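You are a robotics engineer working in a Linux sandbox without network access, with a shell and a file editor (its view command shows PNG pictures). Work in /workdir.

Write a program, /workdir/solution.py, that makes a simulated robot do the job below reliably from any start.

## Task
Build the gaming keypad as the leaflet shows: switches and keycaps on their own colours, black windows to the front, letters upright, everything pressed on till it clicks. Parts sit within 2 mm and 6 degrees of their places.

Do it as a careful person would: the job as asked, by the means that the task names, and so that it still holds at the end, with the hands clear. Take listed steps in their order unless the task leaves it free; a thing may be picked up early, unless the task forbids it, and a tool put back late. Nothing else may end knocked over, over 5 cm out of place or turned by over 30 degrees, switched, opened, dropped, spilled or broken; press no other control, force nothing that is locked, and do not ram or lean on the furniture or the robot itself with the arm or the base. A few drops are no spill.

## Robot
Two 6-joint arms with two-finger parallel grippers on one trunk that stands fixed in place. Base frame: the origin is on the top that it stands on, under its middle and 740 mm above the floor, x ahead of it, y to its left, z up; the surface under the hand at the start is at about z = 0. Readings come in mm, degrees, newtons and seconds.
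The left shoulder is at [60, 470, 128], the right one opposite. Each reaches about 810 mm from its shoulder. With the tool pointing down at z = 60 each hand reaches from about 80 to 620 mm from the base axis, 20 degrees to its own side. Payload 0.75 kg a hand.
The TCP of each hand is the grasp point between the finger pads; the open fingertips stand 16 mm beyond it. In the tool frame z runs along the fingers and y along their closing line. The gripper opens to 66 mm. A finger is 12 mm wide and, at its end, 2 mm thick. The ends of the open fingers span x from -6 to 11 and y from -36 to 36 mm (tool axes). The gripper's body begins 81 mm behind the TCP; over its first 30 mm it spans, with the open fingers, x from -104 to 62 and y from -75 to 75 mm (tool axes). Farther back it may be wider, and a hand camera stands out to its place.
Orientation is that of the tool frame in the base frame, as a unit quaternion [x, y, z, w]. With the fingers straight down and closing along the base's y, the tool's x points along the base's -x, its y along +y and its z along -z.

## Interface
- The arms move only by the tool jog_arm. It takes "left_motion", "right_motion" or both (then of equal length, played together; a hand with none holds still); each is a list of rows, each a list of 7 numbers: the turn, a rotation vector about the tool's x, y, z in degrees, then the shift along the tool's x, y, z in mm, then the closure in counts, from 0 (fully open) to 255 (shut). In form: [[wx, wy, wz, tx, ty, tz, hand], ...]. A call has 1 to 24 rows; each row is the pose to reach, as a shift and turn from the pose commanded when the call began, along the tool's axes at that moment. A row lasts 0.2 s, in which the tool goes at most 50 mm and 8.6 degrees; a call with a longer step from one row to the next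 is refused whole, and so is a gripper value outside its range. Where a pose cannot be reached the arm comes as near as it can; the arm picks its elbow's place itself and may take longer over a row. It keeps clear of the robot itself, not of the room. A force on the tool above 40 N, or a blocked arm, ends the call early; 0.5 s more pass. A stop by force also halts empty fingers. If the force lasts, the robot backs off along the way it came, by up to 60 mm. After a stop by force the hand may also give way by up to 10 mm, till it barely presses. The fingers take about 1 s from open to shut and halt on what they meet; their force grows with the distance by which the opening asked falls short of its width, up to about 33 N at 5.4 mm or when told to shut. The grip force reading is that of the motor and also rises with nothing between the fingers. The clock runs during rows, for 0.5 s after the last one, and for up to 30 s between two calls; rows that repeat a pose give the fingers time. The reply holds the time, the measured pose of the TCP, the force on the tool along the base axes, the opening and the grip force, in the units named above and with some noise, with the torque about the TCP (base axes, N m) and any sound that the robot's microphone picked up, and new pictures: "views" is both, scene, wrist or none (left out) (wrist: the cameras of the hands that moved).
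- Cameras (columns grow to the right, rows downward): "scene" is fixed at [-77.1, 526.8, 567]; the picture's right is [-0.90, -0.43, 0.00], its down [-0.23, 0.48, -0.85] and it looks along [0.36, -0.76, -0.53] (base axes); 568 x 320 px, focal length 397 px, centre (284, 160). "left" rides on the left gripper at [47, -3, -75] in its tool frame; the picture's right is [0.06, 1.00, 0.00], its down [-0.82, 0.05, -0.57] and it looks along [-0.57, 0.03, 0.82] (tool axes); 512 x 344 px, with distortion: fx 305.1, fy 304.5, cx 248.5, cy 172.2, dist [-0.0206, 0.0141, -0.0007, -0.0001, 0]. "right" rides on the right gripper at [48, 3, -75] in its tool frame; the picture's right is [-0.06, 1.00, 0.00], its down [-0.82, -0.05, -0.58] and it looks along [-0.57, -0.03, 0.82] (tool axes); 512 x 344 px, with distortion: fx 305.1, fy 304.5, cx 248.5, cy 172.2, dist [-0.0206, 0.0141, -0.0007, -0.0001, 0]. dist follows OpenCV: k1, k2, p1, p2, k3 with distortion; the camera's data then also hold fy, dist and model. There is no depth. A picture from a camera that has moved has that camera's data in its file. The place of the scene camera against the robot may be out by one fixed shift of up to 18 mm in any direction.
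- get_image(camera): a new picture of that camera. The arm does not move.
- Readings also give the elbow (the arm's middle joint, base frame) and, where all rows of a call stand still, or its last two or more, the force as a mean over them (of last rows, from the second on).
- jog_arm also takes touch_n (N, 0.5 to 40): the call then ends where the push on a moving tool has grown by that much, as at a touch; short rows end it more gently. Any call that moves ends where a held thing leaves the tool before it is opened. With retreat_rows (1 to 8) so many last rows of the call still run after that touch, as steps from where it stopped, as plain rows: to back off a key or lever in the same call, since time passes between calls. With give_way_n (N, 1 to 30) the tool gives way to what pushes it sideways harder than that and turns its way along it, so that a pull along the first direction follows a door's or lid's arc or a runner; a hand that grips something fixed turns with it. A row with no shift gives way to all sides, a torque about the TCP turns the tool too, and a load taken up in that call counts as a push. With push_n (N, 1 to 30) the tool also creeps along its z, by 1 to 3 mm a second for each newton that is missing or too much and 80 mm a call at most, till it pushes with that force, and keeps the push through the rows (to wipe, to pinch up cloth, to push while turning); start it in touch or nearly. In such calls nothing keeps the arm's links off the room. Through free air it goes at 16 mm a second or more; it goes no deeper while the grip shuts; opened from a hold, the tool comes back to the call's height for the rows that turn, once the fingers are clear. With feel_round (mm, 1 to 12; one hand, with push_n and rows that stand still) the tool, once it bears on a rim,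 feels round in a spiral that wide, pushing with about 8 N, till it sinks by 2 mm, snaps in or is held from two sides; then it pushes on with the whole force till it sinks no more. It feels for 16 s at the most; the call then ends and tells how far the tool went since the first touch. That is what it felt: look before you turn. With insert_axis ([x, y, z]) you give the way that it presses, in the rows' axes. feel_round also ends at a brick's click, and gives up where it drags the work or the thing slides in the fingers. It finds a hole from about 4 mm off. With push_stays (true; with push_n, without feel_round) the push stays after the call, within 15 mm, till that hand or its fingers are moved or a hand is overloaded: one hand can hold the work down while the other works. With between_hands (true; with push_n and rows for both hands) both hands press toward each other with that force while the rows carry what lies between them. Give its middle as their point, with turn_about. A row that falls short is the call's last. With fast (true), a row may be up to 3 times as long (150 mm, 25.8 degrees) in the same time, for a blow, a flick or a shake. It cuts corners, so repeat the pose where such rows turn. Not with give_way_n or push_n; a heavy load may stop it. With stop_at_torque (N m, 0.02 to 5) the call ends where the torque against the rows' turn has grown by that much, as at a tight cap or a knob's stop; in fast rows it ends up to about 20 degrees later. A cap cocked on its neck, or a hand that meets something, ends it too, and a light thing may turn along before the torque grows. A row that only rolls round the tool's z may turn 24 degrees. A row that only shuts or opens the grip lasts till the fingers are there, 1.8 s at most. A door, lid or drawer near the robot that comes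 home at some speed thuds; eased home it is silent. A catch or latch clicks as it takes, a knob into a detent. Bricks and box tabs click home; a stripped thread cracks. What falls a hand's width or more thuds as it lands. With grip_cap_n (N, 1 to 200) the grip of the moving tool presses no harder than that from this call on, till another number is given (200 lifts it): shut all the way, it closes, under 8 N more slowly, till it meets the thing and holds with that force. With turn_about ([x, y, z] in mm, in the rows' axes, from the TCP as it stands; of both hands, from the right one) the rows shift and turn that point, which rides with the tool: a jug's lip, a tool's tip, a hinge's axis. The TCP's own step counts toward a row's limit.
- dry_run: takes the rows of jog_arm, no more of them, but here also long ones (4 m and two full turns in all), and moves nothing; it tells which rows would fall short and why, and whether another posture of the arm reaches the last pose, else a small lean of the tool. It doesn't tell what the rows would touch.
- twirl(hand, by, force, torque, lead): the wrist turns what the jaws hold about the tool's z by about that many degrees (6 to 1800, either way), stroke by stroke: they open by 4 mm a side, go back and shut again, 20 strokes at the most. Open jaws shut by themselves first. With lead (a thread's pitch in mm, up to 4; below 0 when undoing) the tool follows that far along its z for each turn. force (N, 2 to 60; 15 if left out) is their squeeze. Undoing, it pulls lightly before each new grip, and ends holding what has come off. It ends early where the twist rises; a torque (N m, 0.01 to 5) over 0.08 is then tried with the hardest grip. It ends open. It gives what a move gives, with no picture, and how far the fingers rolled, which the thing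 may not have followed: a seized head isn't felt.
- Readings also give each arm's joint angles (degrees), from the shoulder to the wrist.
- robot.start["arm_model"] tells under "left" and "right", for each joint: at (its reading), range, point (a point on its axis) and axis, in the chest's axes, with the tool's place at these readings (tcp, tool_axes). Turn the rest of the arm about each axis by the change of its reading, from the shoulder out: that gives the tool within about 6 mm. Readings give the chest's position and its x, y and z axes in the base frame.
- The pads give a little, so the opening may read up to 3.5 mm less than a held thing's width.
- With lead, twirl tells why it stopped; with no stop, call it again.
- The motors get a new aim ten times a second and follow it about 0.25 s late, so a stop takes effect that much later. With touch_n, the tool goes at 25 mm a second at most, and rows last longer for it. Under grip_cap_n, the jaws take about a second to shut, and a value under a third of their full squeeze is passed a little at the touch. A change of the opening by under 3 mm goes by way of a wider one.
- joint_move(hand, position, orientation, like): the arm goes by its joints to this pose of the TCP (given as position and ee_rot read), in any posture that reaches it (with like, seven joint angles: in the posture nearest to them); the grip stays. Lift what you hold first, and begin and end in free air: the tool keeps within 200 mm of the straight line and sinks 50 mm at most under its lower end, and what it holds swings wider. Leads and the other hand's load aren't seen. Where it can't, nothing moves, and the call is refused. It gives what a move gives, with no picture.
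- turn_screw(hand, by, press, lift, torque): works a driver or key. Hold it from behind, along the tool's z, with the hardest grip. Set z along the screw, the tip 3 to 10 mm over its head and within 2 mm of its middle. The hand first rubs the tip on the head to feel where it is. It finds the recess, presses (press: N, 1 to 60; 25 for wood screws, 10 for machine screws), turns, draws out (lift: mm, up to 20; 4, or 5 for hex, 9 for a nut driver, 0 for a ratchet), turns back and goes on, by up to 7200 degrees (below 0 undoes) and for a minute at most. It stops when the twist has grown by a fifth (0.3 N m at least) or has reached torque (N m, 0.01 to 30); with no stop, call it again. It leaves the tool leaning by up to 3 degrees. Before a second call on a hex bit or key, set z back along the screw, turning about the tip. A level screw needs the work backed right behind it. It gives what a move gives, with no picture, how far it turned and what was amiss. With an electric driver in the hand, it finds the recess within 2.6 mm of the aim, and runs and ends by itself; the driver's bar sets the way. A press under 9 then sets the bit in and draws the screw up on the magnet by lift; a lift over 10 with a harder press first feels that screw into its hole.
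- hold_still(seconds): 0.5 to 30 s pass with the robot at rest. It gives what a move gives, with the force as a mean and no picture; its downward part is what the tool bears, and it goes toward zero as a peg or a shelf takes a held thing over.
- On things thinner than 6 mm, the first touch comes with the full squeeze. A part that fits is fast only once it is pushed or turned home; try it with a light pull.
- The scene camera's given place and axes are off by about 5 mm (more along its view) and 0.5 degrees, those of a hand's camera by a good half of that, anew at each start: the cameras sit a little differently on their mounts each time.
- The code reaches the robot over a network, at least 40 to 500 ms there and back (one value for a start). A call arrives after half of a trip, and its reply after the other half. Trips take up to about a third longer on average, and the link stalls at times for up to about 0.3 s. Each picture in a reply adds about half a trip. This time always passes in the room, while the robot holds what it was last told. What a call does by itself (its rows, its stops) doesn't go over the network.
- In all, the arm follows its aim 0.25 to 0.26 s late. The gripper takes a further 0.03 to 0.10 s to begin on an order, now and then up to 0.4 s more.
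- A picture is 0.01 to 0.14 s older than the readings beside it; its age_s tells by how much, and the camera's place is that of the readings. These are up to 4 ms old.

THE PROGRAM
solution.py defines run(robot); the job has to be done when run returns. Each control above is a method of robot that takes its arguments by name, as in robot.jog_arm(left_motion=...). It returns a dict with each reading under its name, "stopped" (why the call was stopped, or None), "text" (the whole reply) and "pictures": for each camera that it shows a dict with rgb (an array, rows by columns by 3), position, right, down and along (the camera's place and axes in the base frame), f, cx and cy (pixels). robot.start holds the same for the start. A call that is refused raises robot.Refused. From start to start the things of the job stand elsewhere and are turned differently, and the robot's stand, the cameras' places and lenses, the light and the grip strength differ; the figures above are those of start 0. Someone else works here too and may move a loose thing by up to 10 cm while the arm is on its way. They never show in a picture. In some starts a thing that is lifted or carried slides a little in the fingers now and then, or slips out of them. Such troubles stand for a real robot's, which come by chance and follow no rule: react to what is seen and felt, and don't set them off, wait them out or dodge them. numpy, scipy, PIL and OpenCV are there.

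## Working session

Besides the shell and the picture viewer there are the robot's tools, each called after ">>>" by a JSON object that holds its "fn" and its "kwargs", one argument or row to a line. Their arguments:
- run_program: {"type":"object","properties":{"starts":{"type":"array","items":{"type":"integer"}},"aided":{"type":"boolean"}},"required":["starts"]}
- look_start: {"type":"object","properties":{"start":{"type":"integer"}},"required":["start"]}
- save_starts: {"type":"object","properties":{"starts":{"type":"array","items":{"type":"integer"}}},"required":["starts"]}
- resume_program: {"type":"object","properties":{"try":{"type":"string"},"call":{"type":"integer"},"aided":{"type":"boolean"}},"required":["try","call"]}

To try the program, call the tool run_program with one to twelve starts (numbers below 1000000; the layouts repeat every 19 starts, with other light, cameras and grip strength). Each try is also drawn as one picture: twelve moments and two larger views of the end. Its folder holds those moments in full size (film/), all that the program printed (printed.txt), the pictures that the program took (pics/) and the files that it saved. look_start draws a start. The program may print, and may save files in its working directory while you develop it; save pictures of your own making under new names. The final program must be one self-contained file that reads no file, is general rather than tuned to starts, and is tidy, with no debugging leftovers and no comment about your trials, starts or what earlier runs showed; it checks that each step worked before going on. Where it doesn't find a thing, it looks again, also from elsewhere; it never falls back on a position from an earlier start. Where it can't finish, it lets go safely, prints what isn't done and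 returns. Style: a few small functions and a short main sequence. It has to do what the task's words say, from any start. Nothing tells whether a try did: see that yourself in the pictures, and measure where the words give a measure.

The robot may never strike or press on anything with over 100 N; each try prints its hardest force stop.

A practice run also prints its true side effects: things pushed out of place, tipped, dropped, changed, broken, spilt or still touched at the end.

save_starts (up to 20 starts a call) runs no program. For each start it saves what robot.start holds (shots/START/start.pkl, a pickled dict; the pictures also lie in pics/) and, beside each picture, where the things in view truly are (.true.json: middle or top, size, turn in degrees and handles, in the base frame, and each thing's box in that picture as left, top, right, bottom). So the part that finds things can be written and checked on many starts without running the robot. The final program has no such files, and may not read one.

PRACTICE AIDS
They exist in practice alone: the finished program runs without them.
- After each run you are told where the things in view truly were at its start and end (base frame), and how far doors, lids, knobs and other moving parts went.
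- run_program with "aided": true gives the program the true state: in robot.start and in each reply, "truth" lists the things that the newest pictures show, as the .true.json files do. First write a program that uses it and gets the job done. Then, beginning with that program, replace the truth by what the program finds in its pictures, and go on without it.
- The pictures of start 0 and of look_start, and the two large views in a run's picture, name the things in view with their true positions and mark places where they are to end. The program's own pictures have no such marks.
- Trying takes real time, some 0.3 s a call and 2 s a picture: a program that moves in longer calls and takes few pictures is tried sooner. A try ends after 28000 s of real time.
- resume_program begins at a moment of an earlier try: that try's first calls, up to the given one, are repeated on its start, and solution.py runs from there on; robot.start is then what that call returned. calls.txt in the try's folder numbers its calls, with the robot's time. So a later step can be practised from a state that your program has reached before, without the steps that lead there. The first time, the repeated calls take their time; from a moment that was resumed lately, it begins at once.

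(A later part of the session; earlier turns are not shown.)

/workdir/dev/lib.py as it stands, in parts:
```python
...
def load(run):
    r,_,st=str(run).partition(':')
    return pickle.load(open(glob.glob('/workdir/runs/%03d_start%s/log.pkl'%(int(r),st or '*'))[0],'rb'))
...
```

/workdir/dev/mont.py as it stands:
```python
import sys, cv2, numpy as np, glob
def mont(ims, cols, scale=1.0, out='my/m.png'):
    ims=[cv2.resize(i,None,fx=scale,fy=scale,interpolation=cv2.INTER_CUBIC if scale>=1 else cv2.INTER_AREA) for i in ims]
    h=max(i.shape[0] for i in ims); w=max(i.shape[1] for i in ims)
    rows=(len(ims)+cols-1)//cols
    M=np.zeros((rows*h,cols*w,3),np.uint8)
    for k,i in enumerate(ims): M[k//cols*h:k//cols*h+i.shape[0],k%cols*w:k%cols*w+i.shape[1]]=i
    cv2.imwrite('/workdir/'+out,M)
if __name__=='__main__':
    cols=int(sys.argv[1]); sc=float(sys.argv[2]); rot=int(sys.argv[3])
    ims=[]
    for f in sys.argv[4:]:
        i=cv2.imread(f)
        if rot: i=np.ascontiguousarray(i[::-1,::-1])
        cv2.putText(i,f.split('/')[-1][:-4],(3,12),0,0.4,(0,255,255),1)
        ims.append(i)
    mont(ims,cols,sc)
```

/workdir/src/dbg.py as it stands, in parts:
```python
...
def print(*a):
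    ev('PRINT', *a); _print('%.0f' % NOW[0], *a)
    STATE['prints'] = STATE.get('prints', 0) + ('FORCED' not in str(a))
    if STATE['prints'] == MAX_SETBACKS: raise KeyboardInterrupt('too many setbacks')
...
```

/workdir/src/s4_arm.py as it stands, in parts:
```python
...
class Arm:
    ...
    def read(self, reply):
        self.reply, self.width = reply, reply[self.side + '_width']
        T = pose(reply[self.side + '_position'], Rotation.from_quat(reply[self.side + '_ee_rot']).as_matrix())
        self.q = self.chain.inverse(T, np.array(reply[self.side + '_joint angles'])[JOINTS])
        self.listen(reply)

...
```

>>> {"fn": "run_program", "kwargs": {
  "starts": [207,208,209,210,211,212,213,214,215,216]
}}

```text
start 207: the program ran to its end; ended at 1715 s after 634 calls; force stops 0; side effects: none; picture: runs/028_start207/film.png
truly, at the start (base frame, mm): keypad case middle [96.0, 235.0, 17.0], turned -160.0 degrees; red key switch middle [184.0, 144.0, 14.0], turned -95.0 degrees; yellow key switch middle [229.0, 118.0, 14.0], turned -95.0 degrees; green key switch middle [177.0, 55.0, 14.0], turned -95.0 degrees; blue key switch middle [226.0, 73.0, 14.0], turned -95.0 degrees; white key switch middle [192.0, 104.0, 14.0], turned -126.0 degrees; red keycap middle [205.0, -190.0, 11.0], turned -95.0 degrees; yellow keycap middle [160.0, -165.0, 11.0], turned -95.0 degrees; green keycap middle [201.0, -235.0, 11.0], turned -95.0 degrees; blue keycap middle [153.0, -255.0, 11.0], turned -95.0 degrees; white keycap middle [156.0, -210.0, 11.0], turned -95.0 degrees; keypad top frame middle [267.0, -63.0, 17.0], turned -95.0 degrees; volume knob middle [171.0, -131.0, 14.0], turned -141.0 degrees; keypad leaflet middle [479.0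, -103.0, 133.0], turned -89.0 degrees; red t-shirt middle [413.0, 313.0, 44.0]; small beige work board middle [223.0, -59.0, 7.0], turned -95.0 degrees
truly, at the end (base frame, mm): keypad case middle [108.0, -35.0, 17.0], turned -94.0 degrees; red key switch middle [112.0, 15.0, 19.0], turned -95.0 degrees; yellow key switch middle [111.0, -4.0, 19.0], turned -95.0 degrees; green key switch middle [109.0, -23.0, 19.0], turned -95.0 degrees; blue key switch middle [108.0, -42.0, 19.0], turned -95.0 degrees; white key switch middle [106.0, -61.0, 19.0], turned -95.0 degrees; red keycap middle [112.0, 15.0, 28.0], turned -94.0 degrees; yellow keycap middle [12.0, -43.0, 9.0], turned -109.0 degrees; green keycap middle [201.0, -235.0, 11.0], turned -95.0 degrees; blue keycap middle [153.0, -255.0, 11.0], turned -95.0 degrees; white keycap middle [156.0, -210.0, 11.0], turned -95.0 degrees; keypad top frame middle [267.0, -63.0, 17.0], turned -95.0 degrees; volume knob middle [171.0, -131.0, 14.0], turned -141.0 degrees; small beige work board middle [223.0, -60.0, 7.0], turned -95.0 degrees; red t-shirt middle [413.0, 313.0, 44.0]; keypad leaflet middle [479.0, -103.0, 133.0], turned -89.0 degrees
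147 red switch: FORCED DROP
195 red switch: stopped in row 15 (left hand): the held thing left the tool; the commanded pose is now the measured one
226 red switch: stopped in row 5 (left hand): the held thing left the tool; the commanded pose is now the measured one
545 red switch: stopped in row 7 (right hand): the held thing left the tool; the commanded pose is now the measured one
657 yellow switch: FORCED DROP
777 green switch: FORCED DROP
912 green switch: stopped in row 7 (left hand): the held thing left the tool; the commanded pose is now the measured one
1052 blue switch: stopped in row 11 (left hand): the held thing left the tool; the commanded pose is now the measured one
1163 blue switch: stopped in row 13 (left hand): the held thing left the tool; the commanded pose is now the measured one
1268 white switch: FORCED DROP
1601 yellow cap: FORCED DROP
1623 yellow cap: the yellow cap is not where it was seen
^^^^^^^^^^^
  File "solution.py", line 1644, in _read
    if NOW[0] > MAX_T: raise KeyboardInterrupt('too long')
                       ^^^^^^^^^^^^^^^^^^^^^^^^^^^^^^^^^^^
KeyboardInterrupt: too long

t 1715 cpu 541 shots 156 calls 479

start 208: the program ran to its end; ended at 511 s after 201 calls; force stops 0; side effects: none; picture: runs/028_start208/film.png
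truly, at the start (base frame, mm): keypad case middle [112.0, -28.0, 17.0], turned -99.0 degrees; red key switch middle [223.0, 309.0, 14.0], turned -91.0 degrees; yellow key switch middle [270.0, 285.0, 14.0], turned -91.0 degrees; green key switch middle [222.0, 219.0, 14.0], turned -91.0 degrees; blue key switch middle [269.0, 240.0, 14.0], turned -91.0 degrees; white key switch middle [223.0, 264.0, 14.0], turned -91.0 degrees; red keycap middle [266.0, -24.0, 11.0], turned -91.0 degrees; yellow keycap middle [219.0, -1.0, 11.0], turned -91.0 degrees; green keycap middle [265.0, -69.0, 11.0], turned -91.0 degrees; keypad top frame middle [320.0, 108.0, 17.0], turned -91.0 degrees; volume knob middle [127.0, -186.0, 8.0], turned -159.0 degrees; small beige work board middle [276.0, 108.0, 7.0], turned -91.0 degrees; keypad leaflet middle [523.0, 132.0, 133.0], turned -91.0 degrees; blue power lead middle [371.0, -426.0, 3.0]; yellow power lead middle [409.0, -502.0, 3.0]; red t-shirt middle [463.0, 463.0, 44.0]
truly, at the end (base frame, mm): keypad case middle [164.0, 11.0, 17.0], turned -91.0 degrees; red key switch middle [223.0, 309.0, 14.0], turned -91.0 degrees; yellow key switch middle [270.0, 285.0, 14.0], turned -91.0 degrees; green key switch middle [222.0, 219.0, 14.0], turned -91.0 degrees; blue key switch middle [270.0, 240.0, 14.0], turned -91.0 degrees; white key switch middle [223.0, 264.0, 14.0], turned -91.0 degrees; red keycap middle [267.0, -24.0, 11.0], turned -91.0 degrees; yellow keycap middle [220.0, -1.0, 11.0], turned -91.0 degrees; green keycap middle [266.0, -69.0, 11.0], turned -91.0 degrees; blue keycap middle [219.0, -91.0, 11.0], turned -91.0 degrees; white keycap middle [219.0, -46.0, 11.0], turned -91.0 degrees; keypad top frame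 middle [320.0, 108.0, 17.0], turned -91.0 degrees; volume knob middle [127.0, -186.0, 8.0], turned -159.0 degrees; small beige work board middle [276.0, 108.0, 7.0], turned -91.0 degrees; blue power lead middle [371.0, -426.0, 3.0]; modular power supply middle [310.0, -605.0, 76.0], turned -90.0 degrees
83 red switch: the fingers closed to 0.2 mm and do not hold the case
117 red switch: the fingers closed to 0.0 mm and do not hold the case
157 red switch: the fingers closed to 0.0 mm and do not hold the case
205 red switch: stopped in row 4 (left hand): the held thing left the tool; the commanded pose is now the measured one
258 red switch: the fingers closed to 0.2 mm and do not hold the case
306 red switch: the fingers closed to 0.0 mm and do not hold the case
375 red switch: the fingers closed to 0.0 mm and do not hold the case
419 red switch: stopped in row 4 (left hand): the held thing left the tool; the commanded pose is now the measured one
447 red switch: the case is not where it was seen
511 red switch: the red switch is not where it was seen
STATE['prints'] == MAX_SETBACKS: raise KeyboardInterrupt('too many setbacks')
                                        ^^^^^^^^^^^^^^^^^^^^^^^^^^^^^^^^^^^^^^^^^^^^
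KeyboardInterrupt: too many setbacks

t 511 cpu 141 shots 59 calls 144

start 209: the program ran to its end; ended at 10 s after 6 calls; force stops 0; side effects: none; picture: runs/028_start209/film.png
truly, at the start (base frame, mm): keypad case middle [188.0, -46.0, 20.0], turned -70.0 degrees; red key switch middle [228.0, 162.0, 14.0], turned -91.0 degrees; yellow key switch middle [265.0, 152.0, 14.0], turned -85.0 degrees; green key switch middle [227.0, 72.0, 14.0], turned -91.0 degrees; blue key switch middle [274.0, 93.0, 14.0], turned -91.0 degrees; white key switch middle [227.0, 117.0, 14.0], turned -91.0 degrees; red keycap middle [257.0, -176.0, 11.0], turned -136.0 degrees; yellow keycap middle [224.0, -148.0, 11.0], turned -91.0 degrees; green keycap middle [270.0, -216.0, 11.0], turned -91.0 degrees; blue keycap middle [208.0, -240.0, 11.0], turned 57.0 degrees; white keycap middle [223.0, -193.0, 11.0], turned -91.0 degrees; keypad top frame middle [324.0, -39.0, 17.0], turned -91.0 degrees; volume knob middle [110.0, -32.0, 8.0], turned 43.0 degrees; small beige work board middle [280.0, -39.0, 7.0], turned -91.0 degrees; keypad leaflet middle [513.0, -55.0, 133.0], turned -95.0 degrees; red t-shirt middle [463.0, 313.0, 44.0]
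truly, at the end (base frame, mm): keypad case middle [188.0, -46.0, 20.0], turned -70.0 degrees; yellow key switch middle [265.0, 152.0, 14.0], turned -85.0 degrees; blue key switch middle [274.0, 93.0, 14.0], turned -91.0 degrees; red keycap middle [257.0, -176.0, 11.0], turned -136.0 degrees; yellow keycap middle [224.0, -148.0, 11.0], turned -91.0 degrees; green keycap middle [270.0, -216.0, 11.0], turned -91.0 degrees; blue keycap middle [208.0, -240.0, 11.0], turned 57.0 degrees; white keycap middle [223.0, -193.0, 11.0], turned -91.0 degrees; keypad top frame middle [324.0, -39.0, 17.0], turned -91.0 degrees; volume knob middle [110.0, -32.0, 8.0], turned 43.0 degrees; small beige work board middle [280.0, -39.0, 7.0], turned -91.0 degrees; blue plug middle [229.0, -556.0, 6.0], turned 90.0 degrees; keypad leaflet middle [513.0, -55.0, 133.0], turned -95.0 degrees; red t-shirt middle [463.0, 313.0, 44.0]
5 looking round: stopped in row 8 (left hand): the arm was blocked; the commanded pose is now the measured one
6 looking round: the left arm cannot get there
7 looking round: the left arm cannot get there
8 looking round: the left arm cannot get there
10 not done: red switch, yellow switch, green switch, blue switch, white switch, red cap, yellow cap, green cap, blue cap, white cap, frame, knob
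t 10 cpu 1 shots 0 calls 8

start 210: the program ran to its end; ended at 1702 s after 701 calls; force stops 0; side effects: none; picture: runs/028_start210/film.png
truly, at the start (base frame, mm): keypad case middle [107.0, 77.0, 17.0], turned -104.0 degrees; red key switch middle [225.0, 300.0, 14.0], turned -90.0 degrees; yellow key switch middle [286.0, 282.0, 14.0], turned -78.0 degrees; green key switch middle [225.0, 210.0, 14.0], turned -90.0 degrees; blue key switch middle [272.0, 232.0, 14.0], turned -90.0 degrees; white key switch middle [225.0, 255.0, 14.0], turned -90.0 degrees; red keycap middle [272.0, -32.0, 11.0], turned -90.0 degrees; yellow keycap middle [225.0, -10.0, 11.0], turned -90.0 degrees; green keycap middle [272.0, -77.0, 11.0], turned -90.0 degrees; blue keycap middle [225.0, -100.0, 11.0], turned -90.0 degrees; white keycap middle [225.0, -55.0, 11.0], turned -90.0 degrees; keypad top frame middle [324.0, 100.0, 17.0], turned -90.0 degrees; volume knob middle [270.0, -178.0, 8.0], turned 50.0 degrees; small beige work board middle [280.0, 100.0, 7.0], turned -90.0 degrees; keypad leaflet middle [517.0, 79.0, 133.0], turned -90.0 degrees; red t-shirt middle [463.0, 463.0, 44.0]
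truly, at the end (base frame, mm): keypad case middle [130.0, -14.0, 17.0], turned -89.0 degrees; red key switch middle [129.0, 36.0, 19.0], turned -91.0 degrees; green key switch middle [129.0, -2.0, 19.0], turned -91.0 degrees; blue key switch middle [130.0, -21.0, 19.0], turned -90.0 degrees; white key switch middle [130.0, -40.0, 19.0], turned -89.0 degrees; red keycap middle [129.0, 36.0, 28.0], turned -90.0 degrees; yellow keycap middle [129.0, 17.0, 28.0], turned -89.0 degrees; green keycap middle [239.0, 129.0, 11.0], turned -90.0 degrees; blue keycap middle [225.0, -100.0, 11.0], turned -90.0 degrees; white keycap middle [225.0, -55.0, 11.0], turned -90.0 degrees; keypad top frame middle [324.0, 100.0, 17.0], turned -90.0 degrees; volume knob middle [270.0, -178.0, 8.0], turned 50.0 degrees; small beige work board middle [280.0, 100.0, 7.0], turned -90.0 degrees; blue power lead middle [371.0, -426.0, 3.0]; keypad leaflet middle [517.0, 79.0, 133.0], turned -90.0 degrees; yellow power lead middle [409.0, -502.0, 3.0]
143 red switch: FORCED DROP
316 red switch: stopped in row 13 (left hand): the held thing left the tool; the commanded pose is now the measured one
514 yellow switch: FORCED DROP
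762 green switch: it has slipped out of the fingers
762 clearing the hand: stopped in row 1 (left hand): the held thing left the tool; the commanded pose is now the measured one
805 green switch: FORCED DROP
970 blue switch: FORCED DROP
1051 white switch: FORCED DROP
1271 red cap: FORCED DROP
1557 green cap: FORCED DROP
^^^^^^^^^^^
  File "solution.py", line 1644, in _read
    if NOW[0] > MAX_T: raise KeyboardInterrupt('too long')
                       ^^^^^^^^^^^^^^^^^^^^^^^^^^^^^^^^^^^
KeyboardInterrupt: too long

t 1702 cpu 522 shots 162 calls 540

start 211: the program ran to its end; ended at 1704 s after 707 calls; force stops 0; side effects: pad kit is still touched; picture: runs/028_start211/film.png
truly, at the start (base frame, mm): keypad case middle [91.0, 217.0, 17.0], turned -45.0 degrees; red key switch middle [225.0, 300.0, 14.0], turned -90.0 degrees; yellow key switch middle [272.0, 277.0, 14.0], turned -90.0 degrees; green key switch middle [241.0, 215.0, 14.0], turned 9.0 degrees; blue key switch middle [272.0, 232.0, 14.0], turned -90.0 degrees; white key switch middle [225.0, 255.0, 14.0], turned -90.0 degrees; red keycap middle [285.0, -42.0, 11.0], turned 16.0 degrees; yellow keycap middle [225.0, -10.0, 11.0], turned -90.0 degrees; green keycap middle [291.0, -92.0, 11.0], turned -148.0 degrees; blue keycap middle [225.0, -100.0, 11.0], turned -90.0 degrees; white keycap middle [225.0, -55.0, 11.0], turned -90.0 degrees; keypad top frame middle [324.0, 100.0, 17.0], turned -90.0 degrees; volume knob middle [366.0, -35.0, 11.0], turned -120.0 degrees; small beige work board middle [280.0, 100.0, 7.0], turned -90.0 degrees; keypad leaflet middle [493.0, 102.0, 133.0], turned -92.0 degrees; red t-shirt middle [463.0, 462.0, 44.0]
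truly, at the end (base frame, mm): keypad case middle [116.0, -5.0, 17.0], turned -90.0 degrees; red key switch middle [116.0, 45.0, 19.0], turned -90.0 degrees; yellow key switch middle [116.0, 26.0, 19.0], turned -92.0 degrees; green key switch middle [116.0, 7.0, 19.0], turned -92.0 degrees; blue key switch middle [116.0, -12.0, 19.0], turned -89.0 degrees; white key switch middle [116.0, -32.0, 19.0], turned -90.0 degrees; red keycap middle [183.0, 122.0, 5.0], turned -57.0 degrees; yellow keycap middle [225.0, -10.0, 11.0], turned -90.0 degrees; green keycap middle [291.0, -92.0, 11.0], turned -148.0 degrees; blue keycap middle [225.0, -100.0, 11.0], turned -90.0 degrees; white keycap middle [225.0, -55.0, 11.0], turned -90.0 degrees; keypad top frame middle [324.0, 100.0, 17.0], turned -90.0 degrees; volume knob middle [366.0, -35.0, 11.0], turned -119.0 degrees; small beige work board middle [280.0, 100.0, 7.0], turned -90.0 degrees; blue plug middle [229.0, -406.0, 6.0], turned 90.0 degrees; blue power lead middle [371.0, -426.0, 3.0]
176 red switch: FORCED DROP
488 yellow switch: FORCED DROP
705 green switch: FORCED DROP
768 green switch: the green switch looks different each time
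926 blue switch: FORCED DROP
1081 white switch: FORCED DROP
1218 red cap: the red cap is not between the fingers
1249 red cap: the red cap is not between the fingers
1280 red cap: the red cap is not between the fingers
1312 red cap: the red cap is not between the fingers
1354 red cap: stopped in row 6 (left hand): the held thing left the tool; the commanded pose is now the measured one
1672 red cap: FORCED DROP
^^^^^^^^^^^
  File "solution.py", line 1644, in _read
    if NOW[0] > MAX_T: raise KeyboardInterrupt('too long')
                       ^^^^^^^^^^^^^^^^^^^^^^^^^^^^^^^^^^^
KeyboardInterrupt: too long

t 1704 cpu 440 shots 154 calls 554

start 212: the program ran to its end; ended at 1702 s after 677 calls; force stops 0; side effects: none; picture: runs/028_start212/film.png
truly, at the start (base frame, mm): keypad case middle [243.0, 56.0, 23.0], turned -89.0 degrees; red key switch middle [222.0, 255.0, 14.0], turned -89.0 degrees; yellow key switch middle [269.0, 233.0, 14.0], turned -89.0 degrees; green key switch middle [224.0, 165.0, 14.0], turned -89.0 degrees; blue key switch middle [270.0, 188.0, 14.0], turned -89.0 degrees; white key switch middle [208.0, 214.0, 14.0], turned -9.0 degrees; red keycap middle [277.0, -76.0, 11.0], turned -89.0 degrees; yellow keycap middle [228.0, -42.0, 11.0], turned 96.0 degrees; green keycap middle [278.0, -121.0, 11.0], turned -89.0 degrees; blue keycap middle [231.0, -145.0, 11.0], turned -89.0 degrees; white keycap middle [213.0, -105.0, 11.0], turned -148.0 degrees; keypad top frame middle [325.0, 57.0, 17.0], turned -89.0 degrees; volume knob middle [280.0, 150.0, 14.0], turned 176.0 degrees; small beige work board middle [281.0, 56.0, 7.0], turned -89.0 degrees; keypad leaflet middle [528.0, 74.0, 133.0], turned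 -96.0 degrees; red t-shirt middle [463.0, 413.0, 44.0]
truly, at the end (base frame, mm): keypad case middle [115.0, 5.0, 17.0], turned -88.0 degrees; red key switch middle [114.0, 55.0, 19.0], turned -89.0 degrees; yellow key switch middle [114.0, 36.0, 19.0], turned -88.0 degrees; green key switch middle [115.0, 17.0, 19.0], turned -89.0 degrees; blue key switch middle [116.0, -3.0, 19.0], turned -90.0 degrees; white key switch middle [116.0, -22.0, 19.0], turned -88.0 degrees; red keycap middle [114.0, 55.0, 28.0], turned -89.0 degrees; yellow keycap middle [114.0, 36.0, 28.0], turned -88.0 degrees; green keycap middle [115.0, 17.0, 28.0], turned -90.0 degrees; blue keycap middle [238.0, -56.0, 11.0], turned -179.0 degrees; white keycap middle [213.0, -105.0, 11.0], turned -148.0 degrees; keypad top frame middle [326.0, 57.0, 17.0], turned -89.0 degrees; volume knob middle [281.0, 150.0, 14.0], turned 176.0 degrees; small beige work board middle [282.0, 56.0, 7.0], turned -89.0 degrees; red t-shirt middle [463.0, 413.0, 44.0]; keypad leaflet middle [528.0, 74.0, 133.0], turned -96.0 degrees
255 green switch: FORCED DROP
422 blue switch: FORCED DROP
710 white switch: FORCED DROP
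805 white switch: stopped in row 18 (left hand): the held thing left the tool; the commanded pose is now the measured one
1044 red cap: FORCED DROP
1254 yellow cap: FORCED DROP
1309 yellow cap: the right arm cannot get there
1314 clearing the hand: the right arm cannot get there
1634 blue cap: FORCED DROP
^^^^^^^^^^^
  File "solution.py", line 1644, in _read
    if NOW[0] > MAX_T: raise KeyboardInterrupt('too long')
                       ^^^^^^^^^^^^^^^^^^^^^^^^^^^^^^^^^^^
KeyboardInterrupt: too long

t 1702 cpu 397 shots 153 calls 525

start 213: the program ran to its end; ended at 1703 s after 752 calls; force stops 0; side effects: none; picture: runs/028_start213/film.png
truly, at the start (base frame, mm): keypad case middle [101.0, 108.0, 17.0], turned 26.0 degrees; red key switch middle [227.0, 197.0, 14.0], turned -92.0 degrees; yellow key switch middle [273.0, 173.0, 14.0], turned -92.0 degrees; green key switch middle [235.0, 121.0, 14.0], turned 18.0 degrees; blue key switch middle [272.0, 128.0, 14.0], turned -92.0 degrees; white key switch middle [226.0, 152.0, 14.0], turned -92.0 degrees; red keycap middle [264.0, -136.0, 11.0], turned -92.0 degrees; yellow keycap middle [218.0, -113.0, 11.0], turned -92.0 degrees; green keycap middle [263.0, -181.0, 11.0], turned -92.0 degrees; blue keycap middle [215.0, -203.0, 11.0], turned -92.0 degrees; white keycap middle [216.0, -158.0, 11.0], turned -92.0 degrees; keypad top frame middle [320.0, -6.0, 17.0], turned -92.0 degrees; volume knob middle [238.0, -4.0, 14.0], turned 170.0 degrees; keypad leaflet middle [488.0, 40.0, 133.0], turned -93.0 degrees; small beige work board middle [276.0, -4.0, 7.0], turned -92.0 degrees; red t-shirt middle [463.0, 362.0, 44.0]
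truly, at the end (base frame, mm): keypad case middle [122.0, -5.0, 17.0], turned -92.0 degrees; red key switch middle [123.0, 45.0, 19.0], turned -93.0 degrees; yellow key switch middle [123.0, 26.0, 19.0], turned -93.0 degrees; green key switch middle [122.0, 7.0, 19.0], turned -93.0 degrees; red keycap middle [123.0, 45.0, 28.0], turned -92.0 degrees; yellow keycap middle [123.0, 26.0, 28.0], turned -92.0 degrees; green keycap middle [122.0, 7.0, 28.0], turned -92.0 degrees; blue keycap middle [121.0, -12.0, 28.0], turned -92.0 degrees; white keycap middle [121.0, -31.0, 28.0], turned -92.0 degrees; keypad top frame middle [200.0, -10.0, 10.0], turned -85.0 degrees; volume knob middle [238.0, -4.0, 14.0], turned 170.0 degrees; small beige work board middle [276.0, -4.0, 7.0], turned -92.0 degrees; blue plug middle [229.0, -506.0, 6.0], turned 90.0 degrees; keypad leaflet middle [488.0, 40.0, 133.0], turned -93.0 degrees; blue plug middle [229.0, -546.0, 6.0], turned 90.0 degrees; blue power lead middle [371.0, -526.0, 3.0]
285 green switch: FORCED DROP
411 green switch: the green switch looks different each time
489 green switch: the fingers closed to 3.1 mm and do not hold the green switch
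604 blue switch: FORCED DROP
774 white switch: stopped in row 6 (left hand): the held thing left the tool; the commanded pose is now the measured one
943 red cap: FORCED DROP
1180 yellow cap: FORCED DROP
1205 yellow cap: the yellow cap is not where it was seen
1405 green cap: FORCED DROP
1681 frame: FORCED DROP
^^^^^^^^^^^
  File "solution.py", line 1644, in _read
    if NOW[0] > MAX_T: raise KeyboardInterrupt('too long')
                       ^^^^^^^^^^^^^^^^^^^^^^^^^^^^^^^^^^^
KeyboardInterrupt: too long

t 1703 cpu 410 shots 169 calls 584

start 214: the program ran to its end; ended at 1710 s after 677 calls; force stops 0; side effects: none; picture: runs/028_start214/film.png
truly, at the start (base frame, mm): keypad case middle [98.0, 152.0, 17.0], turned 110.0 degrees; red key switch middle [225.0, 300.0, 14.0], turned -90.0 degrees; yellow key switch middle [272.0, 277.0, 14.0], turned -90.0 degrees; green key switch middle [220.0, 192.0, 14.0], turned 96.0 degrees; blue key switch middle [272.0, 232.0, 14.0], turned -90.0 degrees; white key switch middle [225.0, 255.0, 14.0], turned -90.0 degrees; red keycap middle [272.0, -32.0, 11.0], turned -90.0 degrees; yellow keycap middle [231.0, -1.0, 11.0], turned -139.0 degrees; green keycap middle [272.0, -77.0, 11.0], turned -90.0 degrees; blue keycap middle [225.0, -100.0, 11.0], turned -90.0 degrees; white keycap middle [225.0, -55.0, 11.0], turned -90.0 degrees; keypad top frame middle [324.0, 100.0, 17.0], turned -90.0 degrees; volume knob middle [335.0, -45.0, 14.0], turned -33.0 degrees; small beige work board middle [280.0, 100.0, 7.0], turned -90.0 degrees; keypad leaflet middle [492.0, 99.0, 133.0], turned -88.0 degrees; red t-shirt middle [463.0, 463.0, 44.0]
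truly, at the end (base frame, mm): keypad case middle [135.0, 12.0, 17.0], turned -87.0 degrees; white key switch middle [136.0, -14.0, 19.0], turned -88.0 degrees; red keycap middle [133.0, 62.0, 28.0], turned -87.0 degrees; yellow keycap middle [134.0, 43.0, 28.0], turned -88.0 degrees; green keycap middle [135.0, 24.0, 28.0], turned -88.0 degrees; blue keycap middle [135.0, 5.0, 28.0], turned -88.0 degrees; white keycap middle [176.0, -122.0, 5.0], turned 125.0 degrees; keypad top frame middle [324.0, 100.0, 17.0], turned -90.0 degrees; volume knob middle [335.0, -45.0, 14.0], turned -33.0 degrees; keypad leaflet middle [492.0, 99.0, 133.0], turned -88.0 degrees; small beige work board middle [280.0, 100.0, 7.0], turned -90.0 degrees; blue plug middle [229.0, -406.0, 6.0], turned 90.0 degrees; blue plug middle [229.0, -446.0, 6.0], turned 90.0 degrees; yellow plug middle [229.0, -482.0, 6.0], turned 90.0 degrees; blue power lead middle [371.0, -426.0, 3.0]; yellow plug middle [229.0, -522.0, 6.0], turned 90.0 degrees
108 red switch: stopped in row 9 (left hand): the held thing left the tool; the commanded pose is now the measured one
428 white switch: FORCED DROP
630 red cap: FORCED DROP
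789 yellow cap: FORCED DROP
961 green cap: FORCED DROP
1121 green cap: the green cap is not where it was seen
1492 blue cap: FORCED DROP
1642 white cap: FORCED DROP
1677 white cap: the white cap is not where it was seen
^^^^^^^^^^^
  File "solution.py", line 1644, in _read
    if NOW[0] > MAX_T: raise KeyboardInterrupt('too long')
                       ^^^^^^^^^^^^^^^^^^^^^^^^^^^^^^^^^^^
KeyboardInterrupt: too long

t 1710 cpu 419 shots 154 calls 524

start 215: the program ran to its end; ended at 1701 s after 671 calls; force stops 0; side effects: none; picture: runs/028_start215/film.png
truly, at the start (base frame, mm): keypad case middle [142.0, -139.0, 17.0], turned -83.0 degrees; red key switch middle [225.0, 309.0, 14.0], turned -89.0 degrees; yellow key switch middle [272.0, 287.0, 14.0], turned -89.0 degrees; green key switch middle [227.0, 219.0, 14.0], turned -89.0 degrees; blue key switch middle [273.0, 242.0, 14.0], turned -89.0 degrees; white key switch middle [226.0, 264.0, 14.0], turned -89.0 degrees; red keycap middle [295.0, -5.0, 11.0], turned 94.0 degrees; yellow keycap middle [231.0, -1.0, 11.0], turned -89.0 degrees; green keycap middle [279.0, -67.0, 11.0], turned -89.0 degrees; blue keycap middle [245.0, -98.0, 11.0], turned 15.0 degrees; white keycap middle [232.0, -46.0, 11.0], turned -89.0 degrees; keypad top frame middle [328.0, 111.0, 17.0], turned -89.0 degrees; volume knob middle [126.0, 146.0, 8.0], turned 140.0 degrees; small beige work board middle [284.0, 110.0, 7.0], turned -89.0 degrees; keypad leaflet middle [532.0, 127.0, 133.0], turned -81.0 degrees; blue power lead middle [371.0, -426.0, 3.0]
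truly, at the end (base frame, mm): keypad case middle [114.0, 18.0, 17.0], turned -89.0 degrees; green key switch middle [114.0, 30.0, 19.0], turned -91.0 degrees; blue key switch middle [114.0, 11.0, 19.0], turned -89.0 degrees; white key switch middle [114.0, -8.0, 19.0], turned -89.0 degrees; red keycap middle [113.0, 68.0, 28.0], turned -88.0 degrees; yellow keycap middle [113.0, 49.0, 28.0], turned -89.0 degrees; green keycap middle [228.0, 107.0, 15.0], turned -179.0 degrees; blue keycap middle [245.0, -98.0, 11.0], turned 15.0 degrees; white keycap middle [232.0, -47.0, 11.0], turned -89.0 degrees; keypad top frame middle [328.0, 110.0, 17.0], turned -89.0 degrees; volume knob middle [126.0, 146.0, 8.0], turned 140.0 degrees; small beige work board middle [284.0, 110.0, 7.0], turned -89.0 degrees; blue plug middle [229.0, -406.0, 6.0], turned 90.0 degrees; blue plug middle [229.0, -446.0, 6.0], turned 90.0 degrees; yellow plug middle [229.0, -482.0, 6.0], turned 90.0 degrees; blue power lead middle [371.0, -426.0, 3.0]
97 red switch: stopped in row 10 (right hand): the held thing left the tool; the commanded pose is now the measured one
250 yellow switch: FORCED DROP
554 green switch: FORCED DROP
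762 green switch: the green switch looks different each time
910 blue switch: FORCED DROP
1067 white switch: FORCED DROP
1142 white switch: stopped in row 8 (right hand): the held thing left the tool; the commanded pose is now the measured one
1236 white switch: stopped in row 9 (right hand): the held thing left the tool; the commanded pose is now the measured one
1399 red cap: FORCED DROP
1502 yellow cap: FORCED DROP
1645 green cap: FORCED DROP
^^^^^^^^^^^
  File "solution.py", line 1644, in _read
    if NOW[0] > MAX_T: raise KeyboardInterrupt('too long')
                       ^^^^^^^^^^^^^^^^^^^^^^^^^^^^^^^^^^^
KeyboardInterrupt: too long

t 1701 cpu 459 shots 154 calls 518

start 216: the program ran to its end; ended at 1700 s after 723 calls; force stops 0; side effects: pad cap white is still touched; picture: runs/028_start216/film.png
truly, at the start (base frame, mm): keypad case middle [93.0, 180.0, 17.0], turned 103.0 degrees; yellow key switch middle [262.0, 283.0, 14.0], turned -89.0 degrees; green key switch middle [216.0, 216.0, 14.0], turned -89.0 degrees; blue key switch middle [263.0, 238.0, 14.0], turned -89.0 degrees; white key switch middle [228.0, 253.0, 14.0], turned -145.0 degrees; red keycap middle [274.0, -34.0, 11.0], turned -117.0 degrees; yellow keycap middle [218.0, -4.0, 11.0], turned -89.0 degrees; green keycap middle [266.0, -71.0, 11.0], turned -89.0 degrees; blue keycap middle [220.0, -94.0, 11.0], turned -89.0 degrees; white keycap middle [219.0, -49.0, 11.0], turned -89.0 degrees; keypad top frame middle [316.0, 107.0, 17.0], turned -89.0 degrees; volume knob middle [316.0, 233.0, 14.0], turned 168.0 degrees; yellow power lead middle [408.0, -502.0, 3.0]; modular power supply middle [310.0, -605.0, 76.0], turned -90.0 degrees; blue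 power lead middle [371.0, -426.0, 3.0]; red t-shirt middle [463.0, 462.0, 44.0]
truly, at the end (base frame, mm): keypad case middle [114.0, 13.0, 17.0], turned -89.0 degrees; yellow key switch middle [114.0, 44.0, 19.0], turned -89.0 degrees; green key switch middle [114.0, 25.0, 19.0], turned -89.0 degrees; blue key switch middle [114.0, 6.0, 19.0], turned -90.0 degrees; white key switch middle [115.0, -13.0, 19.0], turned -89.0 degrees; red keycap middle [113.0, 63.0, 28.0], turned -87.0 degrees; yellow keycap middle [114.0, 44.0, 28.0], turned -88.0 degrees; green keycap middle [114.0, 25.0, 28.0], turned -89.0 degrees; blue keycap middle [114.0, 6.0, 28.0], turned -88.0 degrees; white keycap middle [213.0, -25.0, 16.0], turned -88.0 degrees; keypad top frame middle [316.0, 107.0, 17.0], turned -89.0 degrees; small beige work board middle [272.0, 106.0, 7.0], turned -89.0 degrees; keypad leaflet middle [501.0, 48.0, 133.0], turned -92.0 degrees; red t-shirt middle [463.0, 462.0, 44.0]; blue power lead middle [371.0, -426.0, 3.0]
321 blue switch: stopped in row 15 (left hand): the held thing left the tool; the commanded pose is now the measured one
570 blue switch: FORCED DROP
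738 white switch: FORCED DROP
796 white switch: stopped in row 10 (left hand): the held thing left the tool; the commanded pose is now the measured one
938 red cap: FORCED DROP
1206 yellow cap: FORCED DROP
1389 green cap: FORCED DROP
1570 white cap: FORCED DROP
^^^^^^^^^^^
  File "solution.py", line 1644, in _read
    if NOW[0] > MAX_T: raise KeyboardInterrupt('too long')
                       ^^^^^^^^^^^^^^^^^^^^^^^^^^^^^^^^^^^
KeyboardInterrupt: too long

t 1700 cpu 446 shots 161 calls 563
```

```bash
cd /workdir; export OMP_NUM_THREADS=1; cat runs/028_start209/events.txt | cut -c1-260; python3 - <<'E'
exec(open('dev/lib.py').read())
D=load('28:209')
for k,v in D['start'].items():
    if k not in('arm_model','text'): print(k,v)
for l in D['log']: r=l['r']; s=l['side']; print(r['t'],s,r[s+'_position'],r[s+'_joint angles'],r[s+'_wrist_force'],r[s+'_elbow'],l.get('aim'))
E
head -c 1500 runs/028_start209/calls.txt; head -50 runs/028_start208/events.txt | cut -c1-200
```

```text
   5.2 ! left stopped in row 8 (left hand): the arm was blocked; the commanded pose is now the measured one None
   5.2 PRINT looking round: stopped in row 8 (left hand): the arm was blocked; the commanded pose is now the measured one
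   6.2 ! out of reach, approached as far as the arm can: row 1 (row 1: joint 3, 5 at its end (1 is at the shoulder); short by 15.0 mm and 2.0 degrees)
   6.2 PRINT looking round: the left arm cannot get there
   7.4 ! out of reach, approached as far as the arm can: row 2 (row 2: joint 3, 5 at its end (1 is at the shoulder); short by 10.0 mm and 1.0 degrees)
   7.4 PRINT looking round: the left arm cannot get there
   8.5 ! out of reach, approached as far as the arm can: row 2 (row 2: joint 5 at its end (1 is at the shoulder); short by 14.0 mm and 1.0 degrees)
   8.5 PRINT looking round: the left arm cannot get there
   9.5 ! out of reach, approached as far as the arm can: row 1 (row 1: joint 5 at its end (1 is at the shoulder); short by 10.0 mm and 2.0 degrees)
   9.5 PRINT not done: red switch, yellow switch, green switch, blue switch, white switch, red cap, yellow cap, green cap, blue cap, white cap, frame, knob
stopped None
t 0.0
left_position [288.5, -8.8, 207.0]
left_ee_rot [0.004, 1.0, 0.016, -0.008]
left_wrist_force [-1.2, -0.6, -0.3]
left_wrist_torque [0.02, 0.01, 0.01]
left_width 66.3
left_gripper_force 0.0
left_joint angles [64.5, 53.3, 0.0, 7.4, 0.0, 121.4, 64.0]
left_elbow [180.0, 221.9, 258.4]
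right_position [335.1, -342.9, 323.6]
right_ee_rot [-0.001, 1.0, -0.004, -0.009]
right_wrist_force [-0.2, -0.9, 0.6]
right_wrist_torque [0.02, -0.05, 0.0]
right_width 66.5
right_gripper_force 0.0
right_joint angles [24.8, -7.4, 0.0, 79.9, 0.0, 108.6, 24.7]
right_elbow [76.7, -462.4, 433.5]
chest position [0.1, -0.0, 127.9]
chest axes [[1.0, 0.0004, 0.0], [-0.0004, 1.0, 0.0], [0.0, 0.0, 1.0]]
0.0 left [288.5, -8.8, 207.0] [64.5, 53.3, 0.0, 7.4, 0.0, 121.4, 64.0] [-1.2, -0.6, -0.3] [180.0, 221.9, 258.4] None
0.0 right [335.1, -342.9, 323.6] [24.8, -7.4, 0.0, 79.9, 0.0, 108.6, 24.7] [-0.2, -0.9, 0.6] [76.7, -462.4, 433.5] None
2.3 right [230.8, -330.7, 200.8] [39.3, -26.7, 0.0, 120.9, -0.1, 85.0, -0.8] [1.5, 0.7, 0.8] [-3.2, -523.3, 425.2] [ 39.73 -26.83 120.91  -0.    85.24  -0.97]
5.2 left [210.8, -26.4, 215.0] [73.2, 55.0, 0.0, 2.0, -0.1, 126.6, 72.5] [0.2, 2.5, -2.3] [140.1, 202.5, 252.2] None
6.2 left [210.8, -26.4, 215.0] [73.2, 55.0, 0.0, 2.1, -0.1, 126.6, 72.5] [-0.7, 2.8, -2.9] [140.1, 202.5, 252.2] [75.51  5.22 81.68  0.05 91.75 75.61]
7.4 left [211.0, -26.9, 214.9] [73.2, 53.9, 0.0, 4.5, -0.1, 125.5, 72.5] [-1.2, 4.1, -3.0] [138.4, 205.0, 257.9] [75.51  6.12 92.97  0.05 79.57 75.6 ]
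8.5 left [211.3, -25.3, 215.1] [73.2, 52.6, 0.0, 7.1, -0.3, 124.8, 72.5] [0.5, 0.7, -2.6] [142.6, 207.6, 264.9] [75.51  5.22 85.51  0.3  87.93 75.61]
9.5 left [209.2, -21.4, 219.8] [73.2, 52.6, 0.0, 6.1, -0.1, 126.3, 72.6] [0.6, -2.9, 1.8] [142.6, 207.6, 264.9] [ 39.24 -26.82 120.89   0.25  85.25  -0.96]
1 2.3 s jog_arm
2 5.2 s jog_arm
3 6.2 s jog_arm
4 7.4 s jog_arm
5 8.5 s jog_arm
6 9.5 s jog_arm
   4.3 #0 call 3 left [160.8 89.3 195.2 y0.3 t1.0] w 66.0
   6.7 #1 call 5 left [160.0 279.4 190.9 y-0.3 t1.2] w 66.0
  13.2 #2 call 8 left [290.0 280.5 192.1 y-179.9 t0.6] w 66.0
  15.6 #3 call 10 left [291.3 90.7 191.7 y-179.9 t0.4] w 66.0
  23.8 #4 call 13 right [160.0 -7.8 191.4 y-0.3 t0.6] w 66.0
  26.2 #5 call 15 right [159.5 -198.2 192.2 y-0.0 t0.5] w 66.0
  32.8 #6 call 18 right [289.1 -200.4 192.9 y179.8 t0.5] w 66.0
  35.1 #7 call 20 right [291.8 -10.1 190.4 y180.0 t0.4] w 66.0
  35.1     fit frame [308.2 109.2 18.7 y-90.2 t1.5] 0.90/408 
  35.1     fit frame [309.8 113.1 17.6 y-89.1 t3.6] 0.24/78 [ 1.6  3.8 -1.1 -0.2  2.3  1.1]
  35.1     fit frame [315.7 103.5 16.5 y-90.3 t1.0] 0.94/87 [ 7.5 -5.7 -2.2  0.1 -0.9 -0.1]
  35.1     fit frame [315.2 108.4 18.5 y-90.5 t1.6] 0.92/34 [ 7.  -0.9 -0.2  0.1  0.1 -0.3]
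  35.1     fit case [107.3 -29.7 26.1 y-98.8 t1.3] 0.79/955 
  35.1     fit frame [311.2 108.6 13.5 y-90.5 t0.5] 0.87/166 
  35.1     fit case [103.7 -29.5 17.2 y-98.8 t0.5] 0.78/225 
  35.1     fit frame [309.5 108.6 13.1 y-90.4 t1.9] 0.70/193 
  35.1     fit case [102.2 -28.4 16.3 y-98.0 t1.7] 0.33/1016 
  35.1 board [266.3 108.8 0.0 y-90.4 t0.0] [array([-1.7, -0.2,  0.1,  4.2,  1.5,  3.3]), array([ 1. ,  0.1,  0.1, -1.8,  1.8, -0. ])]
  35.1     frame [308.2 109.2 18.7 y-90.2 t1.5] 1.06
  35.1     green switch [211.4 216.4 14.5 y-89.9 t2.7] 1.03
  35.1     white switch [212.7 262.4 10.8 y-88.8 t5.8] 1.03
  35.1     red switch [211.0 308.6 16.4 y-90.6 t1.6] 1.04
  35.1     blue switch [259.2 238.7 13.6 y-89.4 t1.1] 1.00
  35.1     yellow switch [261.2 285.1 10.2 y-89.4 t0.6] 0.98
  35.1     case [107.3 -29.7 26.1 y-98.8 t1.3] 1.40
  35.1     white cap [211.4 -47.4 3.8 y-91.1 t3.7] 1.18
  35.1     blue cap [209.5 -91.2 6.8 y-89.8 t1.6] 1.24
  35.1     knob [124.7 -187.5 6.0 y-2.7 t0.9] 1.27
  35.1     green cap [257.0 -68.5 6.0 y-90.1 t1.5] 1.24
  35.1     red cap [257.3 -23.6 6.3 y-90.2 t0.2] 1.27
  35.1     yellow cap [210.1 -0.7 6.3 y-90.7 t1.2] 1.14
  35.1 ===== red switch
  35.1 grasp case left [107.0 -32.6 33.6 y-98.8 t1.3] cost 15 open 65
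  74.1 #8 call 23 left [110.8 -33.2 87.4 y-99.0 t0.4] w 66.0
  74.1     fit case [108.2 -24.0 22.0 y-98.8 t1.1] 0.86/444 
  74.1 grasp case left [107.9 -27.0 29.5 y-98.8 t1.1] cost -54 open 65
  75.5   grip 65.3 66.0
  78.5   creep [-1.6  1.8 -1.2] calls 1
  78.5 #9 call 26 left [109.4 -28.8 30.6 y-99.0 t0.3] w 66.0
  78.5     fit case [109.7 -24.3 22.9 y-98.6 t1.5] 0.76/533 [ 1.5 -0.3  0.9  0.5  0.3  0.1]
  79.8   bear 0 [-0.6, 2.6, -0.4] 
  81.3   grip 0.0 0.2
  82.9   grip 65.3 65.8
  82.9 PRINT red switch: the fingers closed to 0.2 mm and do not hold the case
  93.5 #10 call 33 right [169.8 -25.5 149.5 y-179.8 t0.6] w 66.0
  93.5     fit case [102.5 -28.8 16.7 y-99.1 t1.0] 0.70/1018 
  93.5 grasp case left [101.9 -31.7 24.2 y-99.1 t1.0] cost 21 open 59
 104.6 #11 call 36 left [102.6 -31.8 80.2 y-99.5 t1.6] w 65.8
 104.6     fit case [108.3 -23.5 22.2 y-98.7 t1.5] 0.84/461 
 104.6 grasp case left [108.0 -26.5 29.7 y-98.7 t1.5] cost -53 open 65
```

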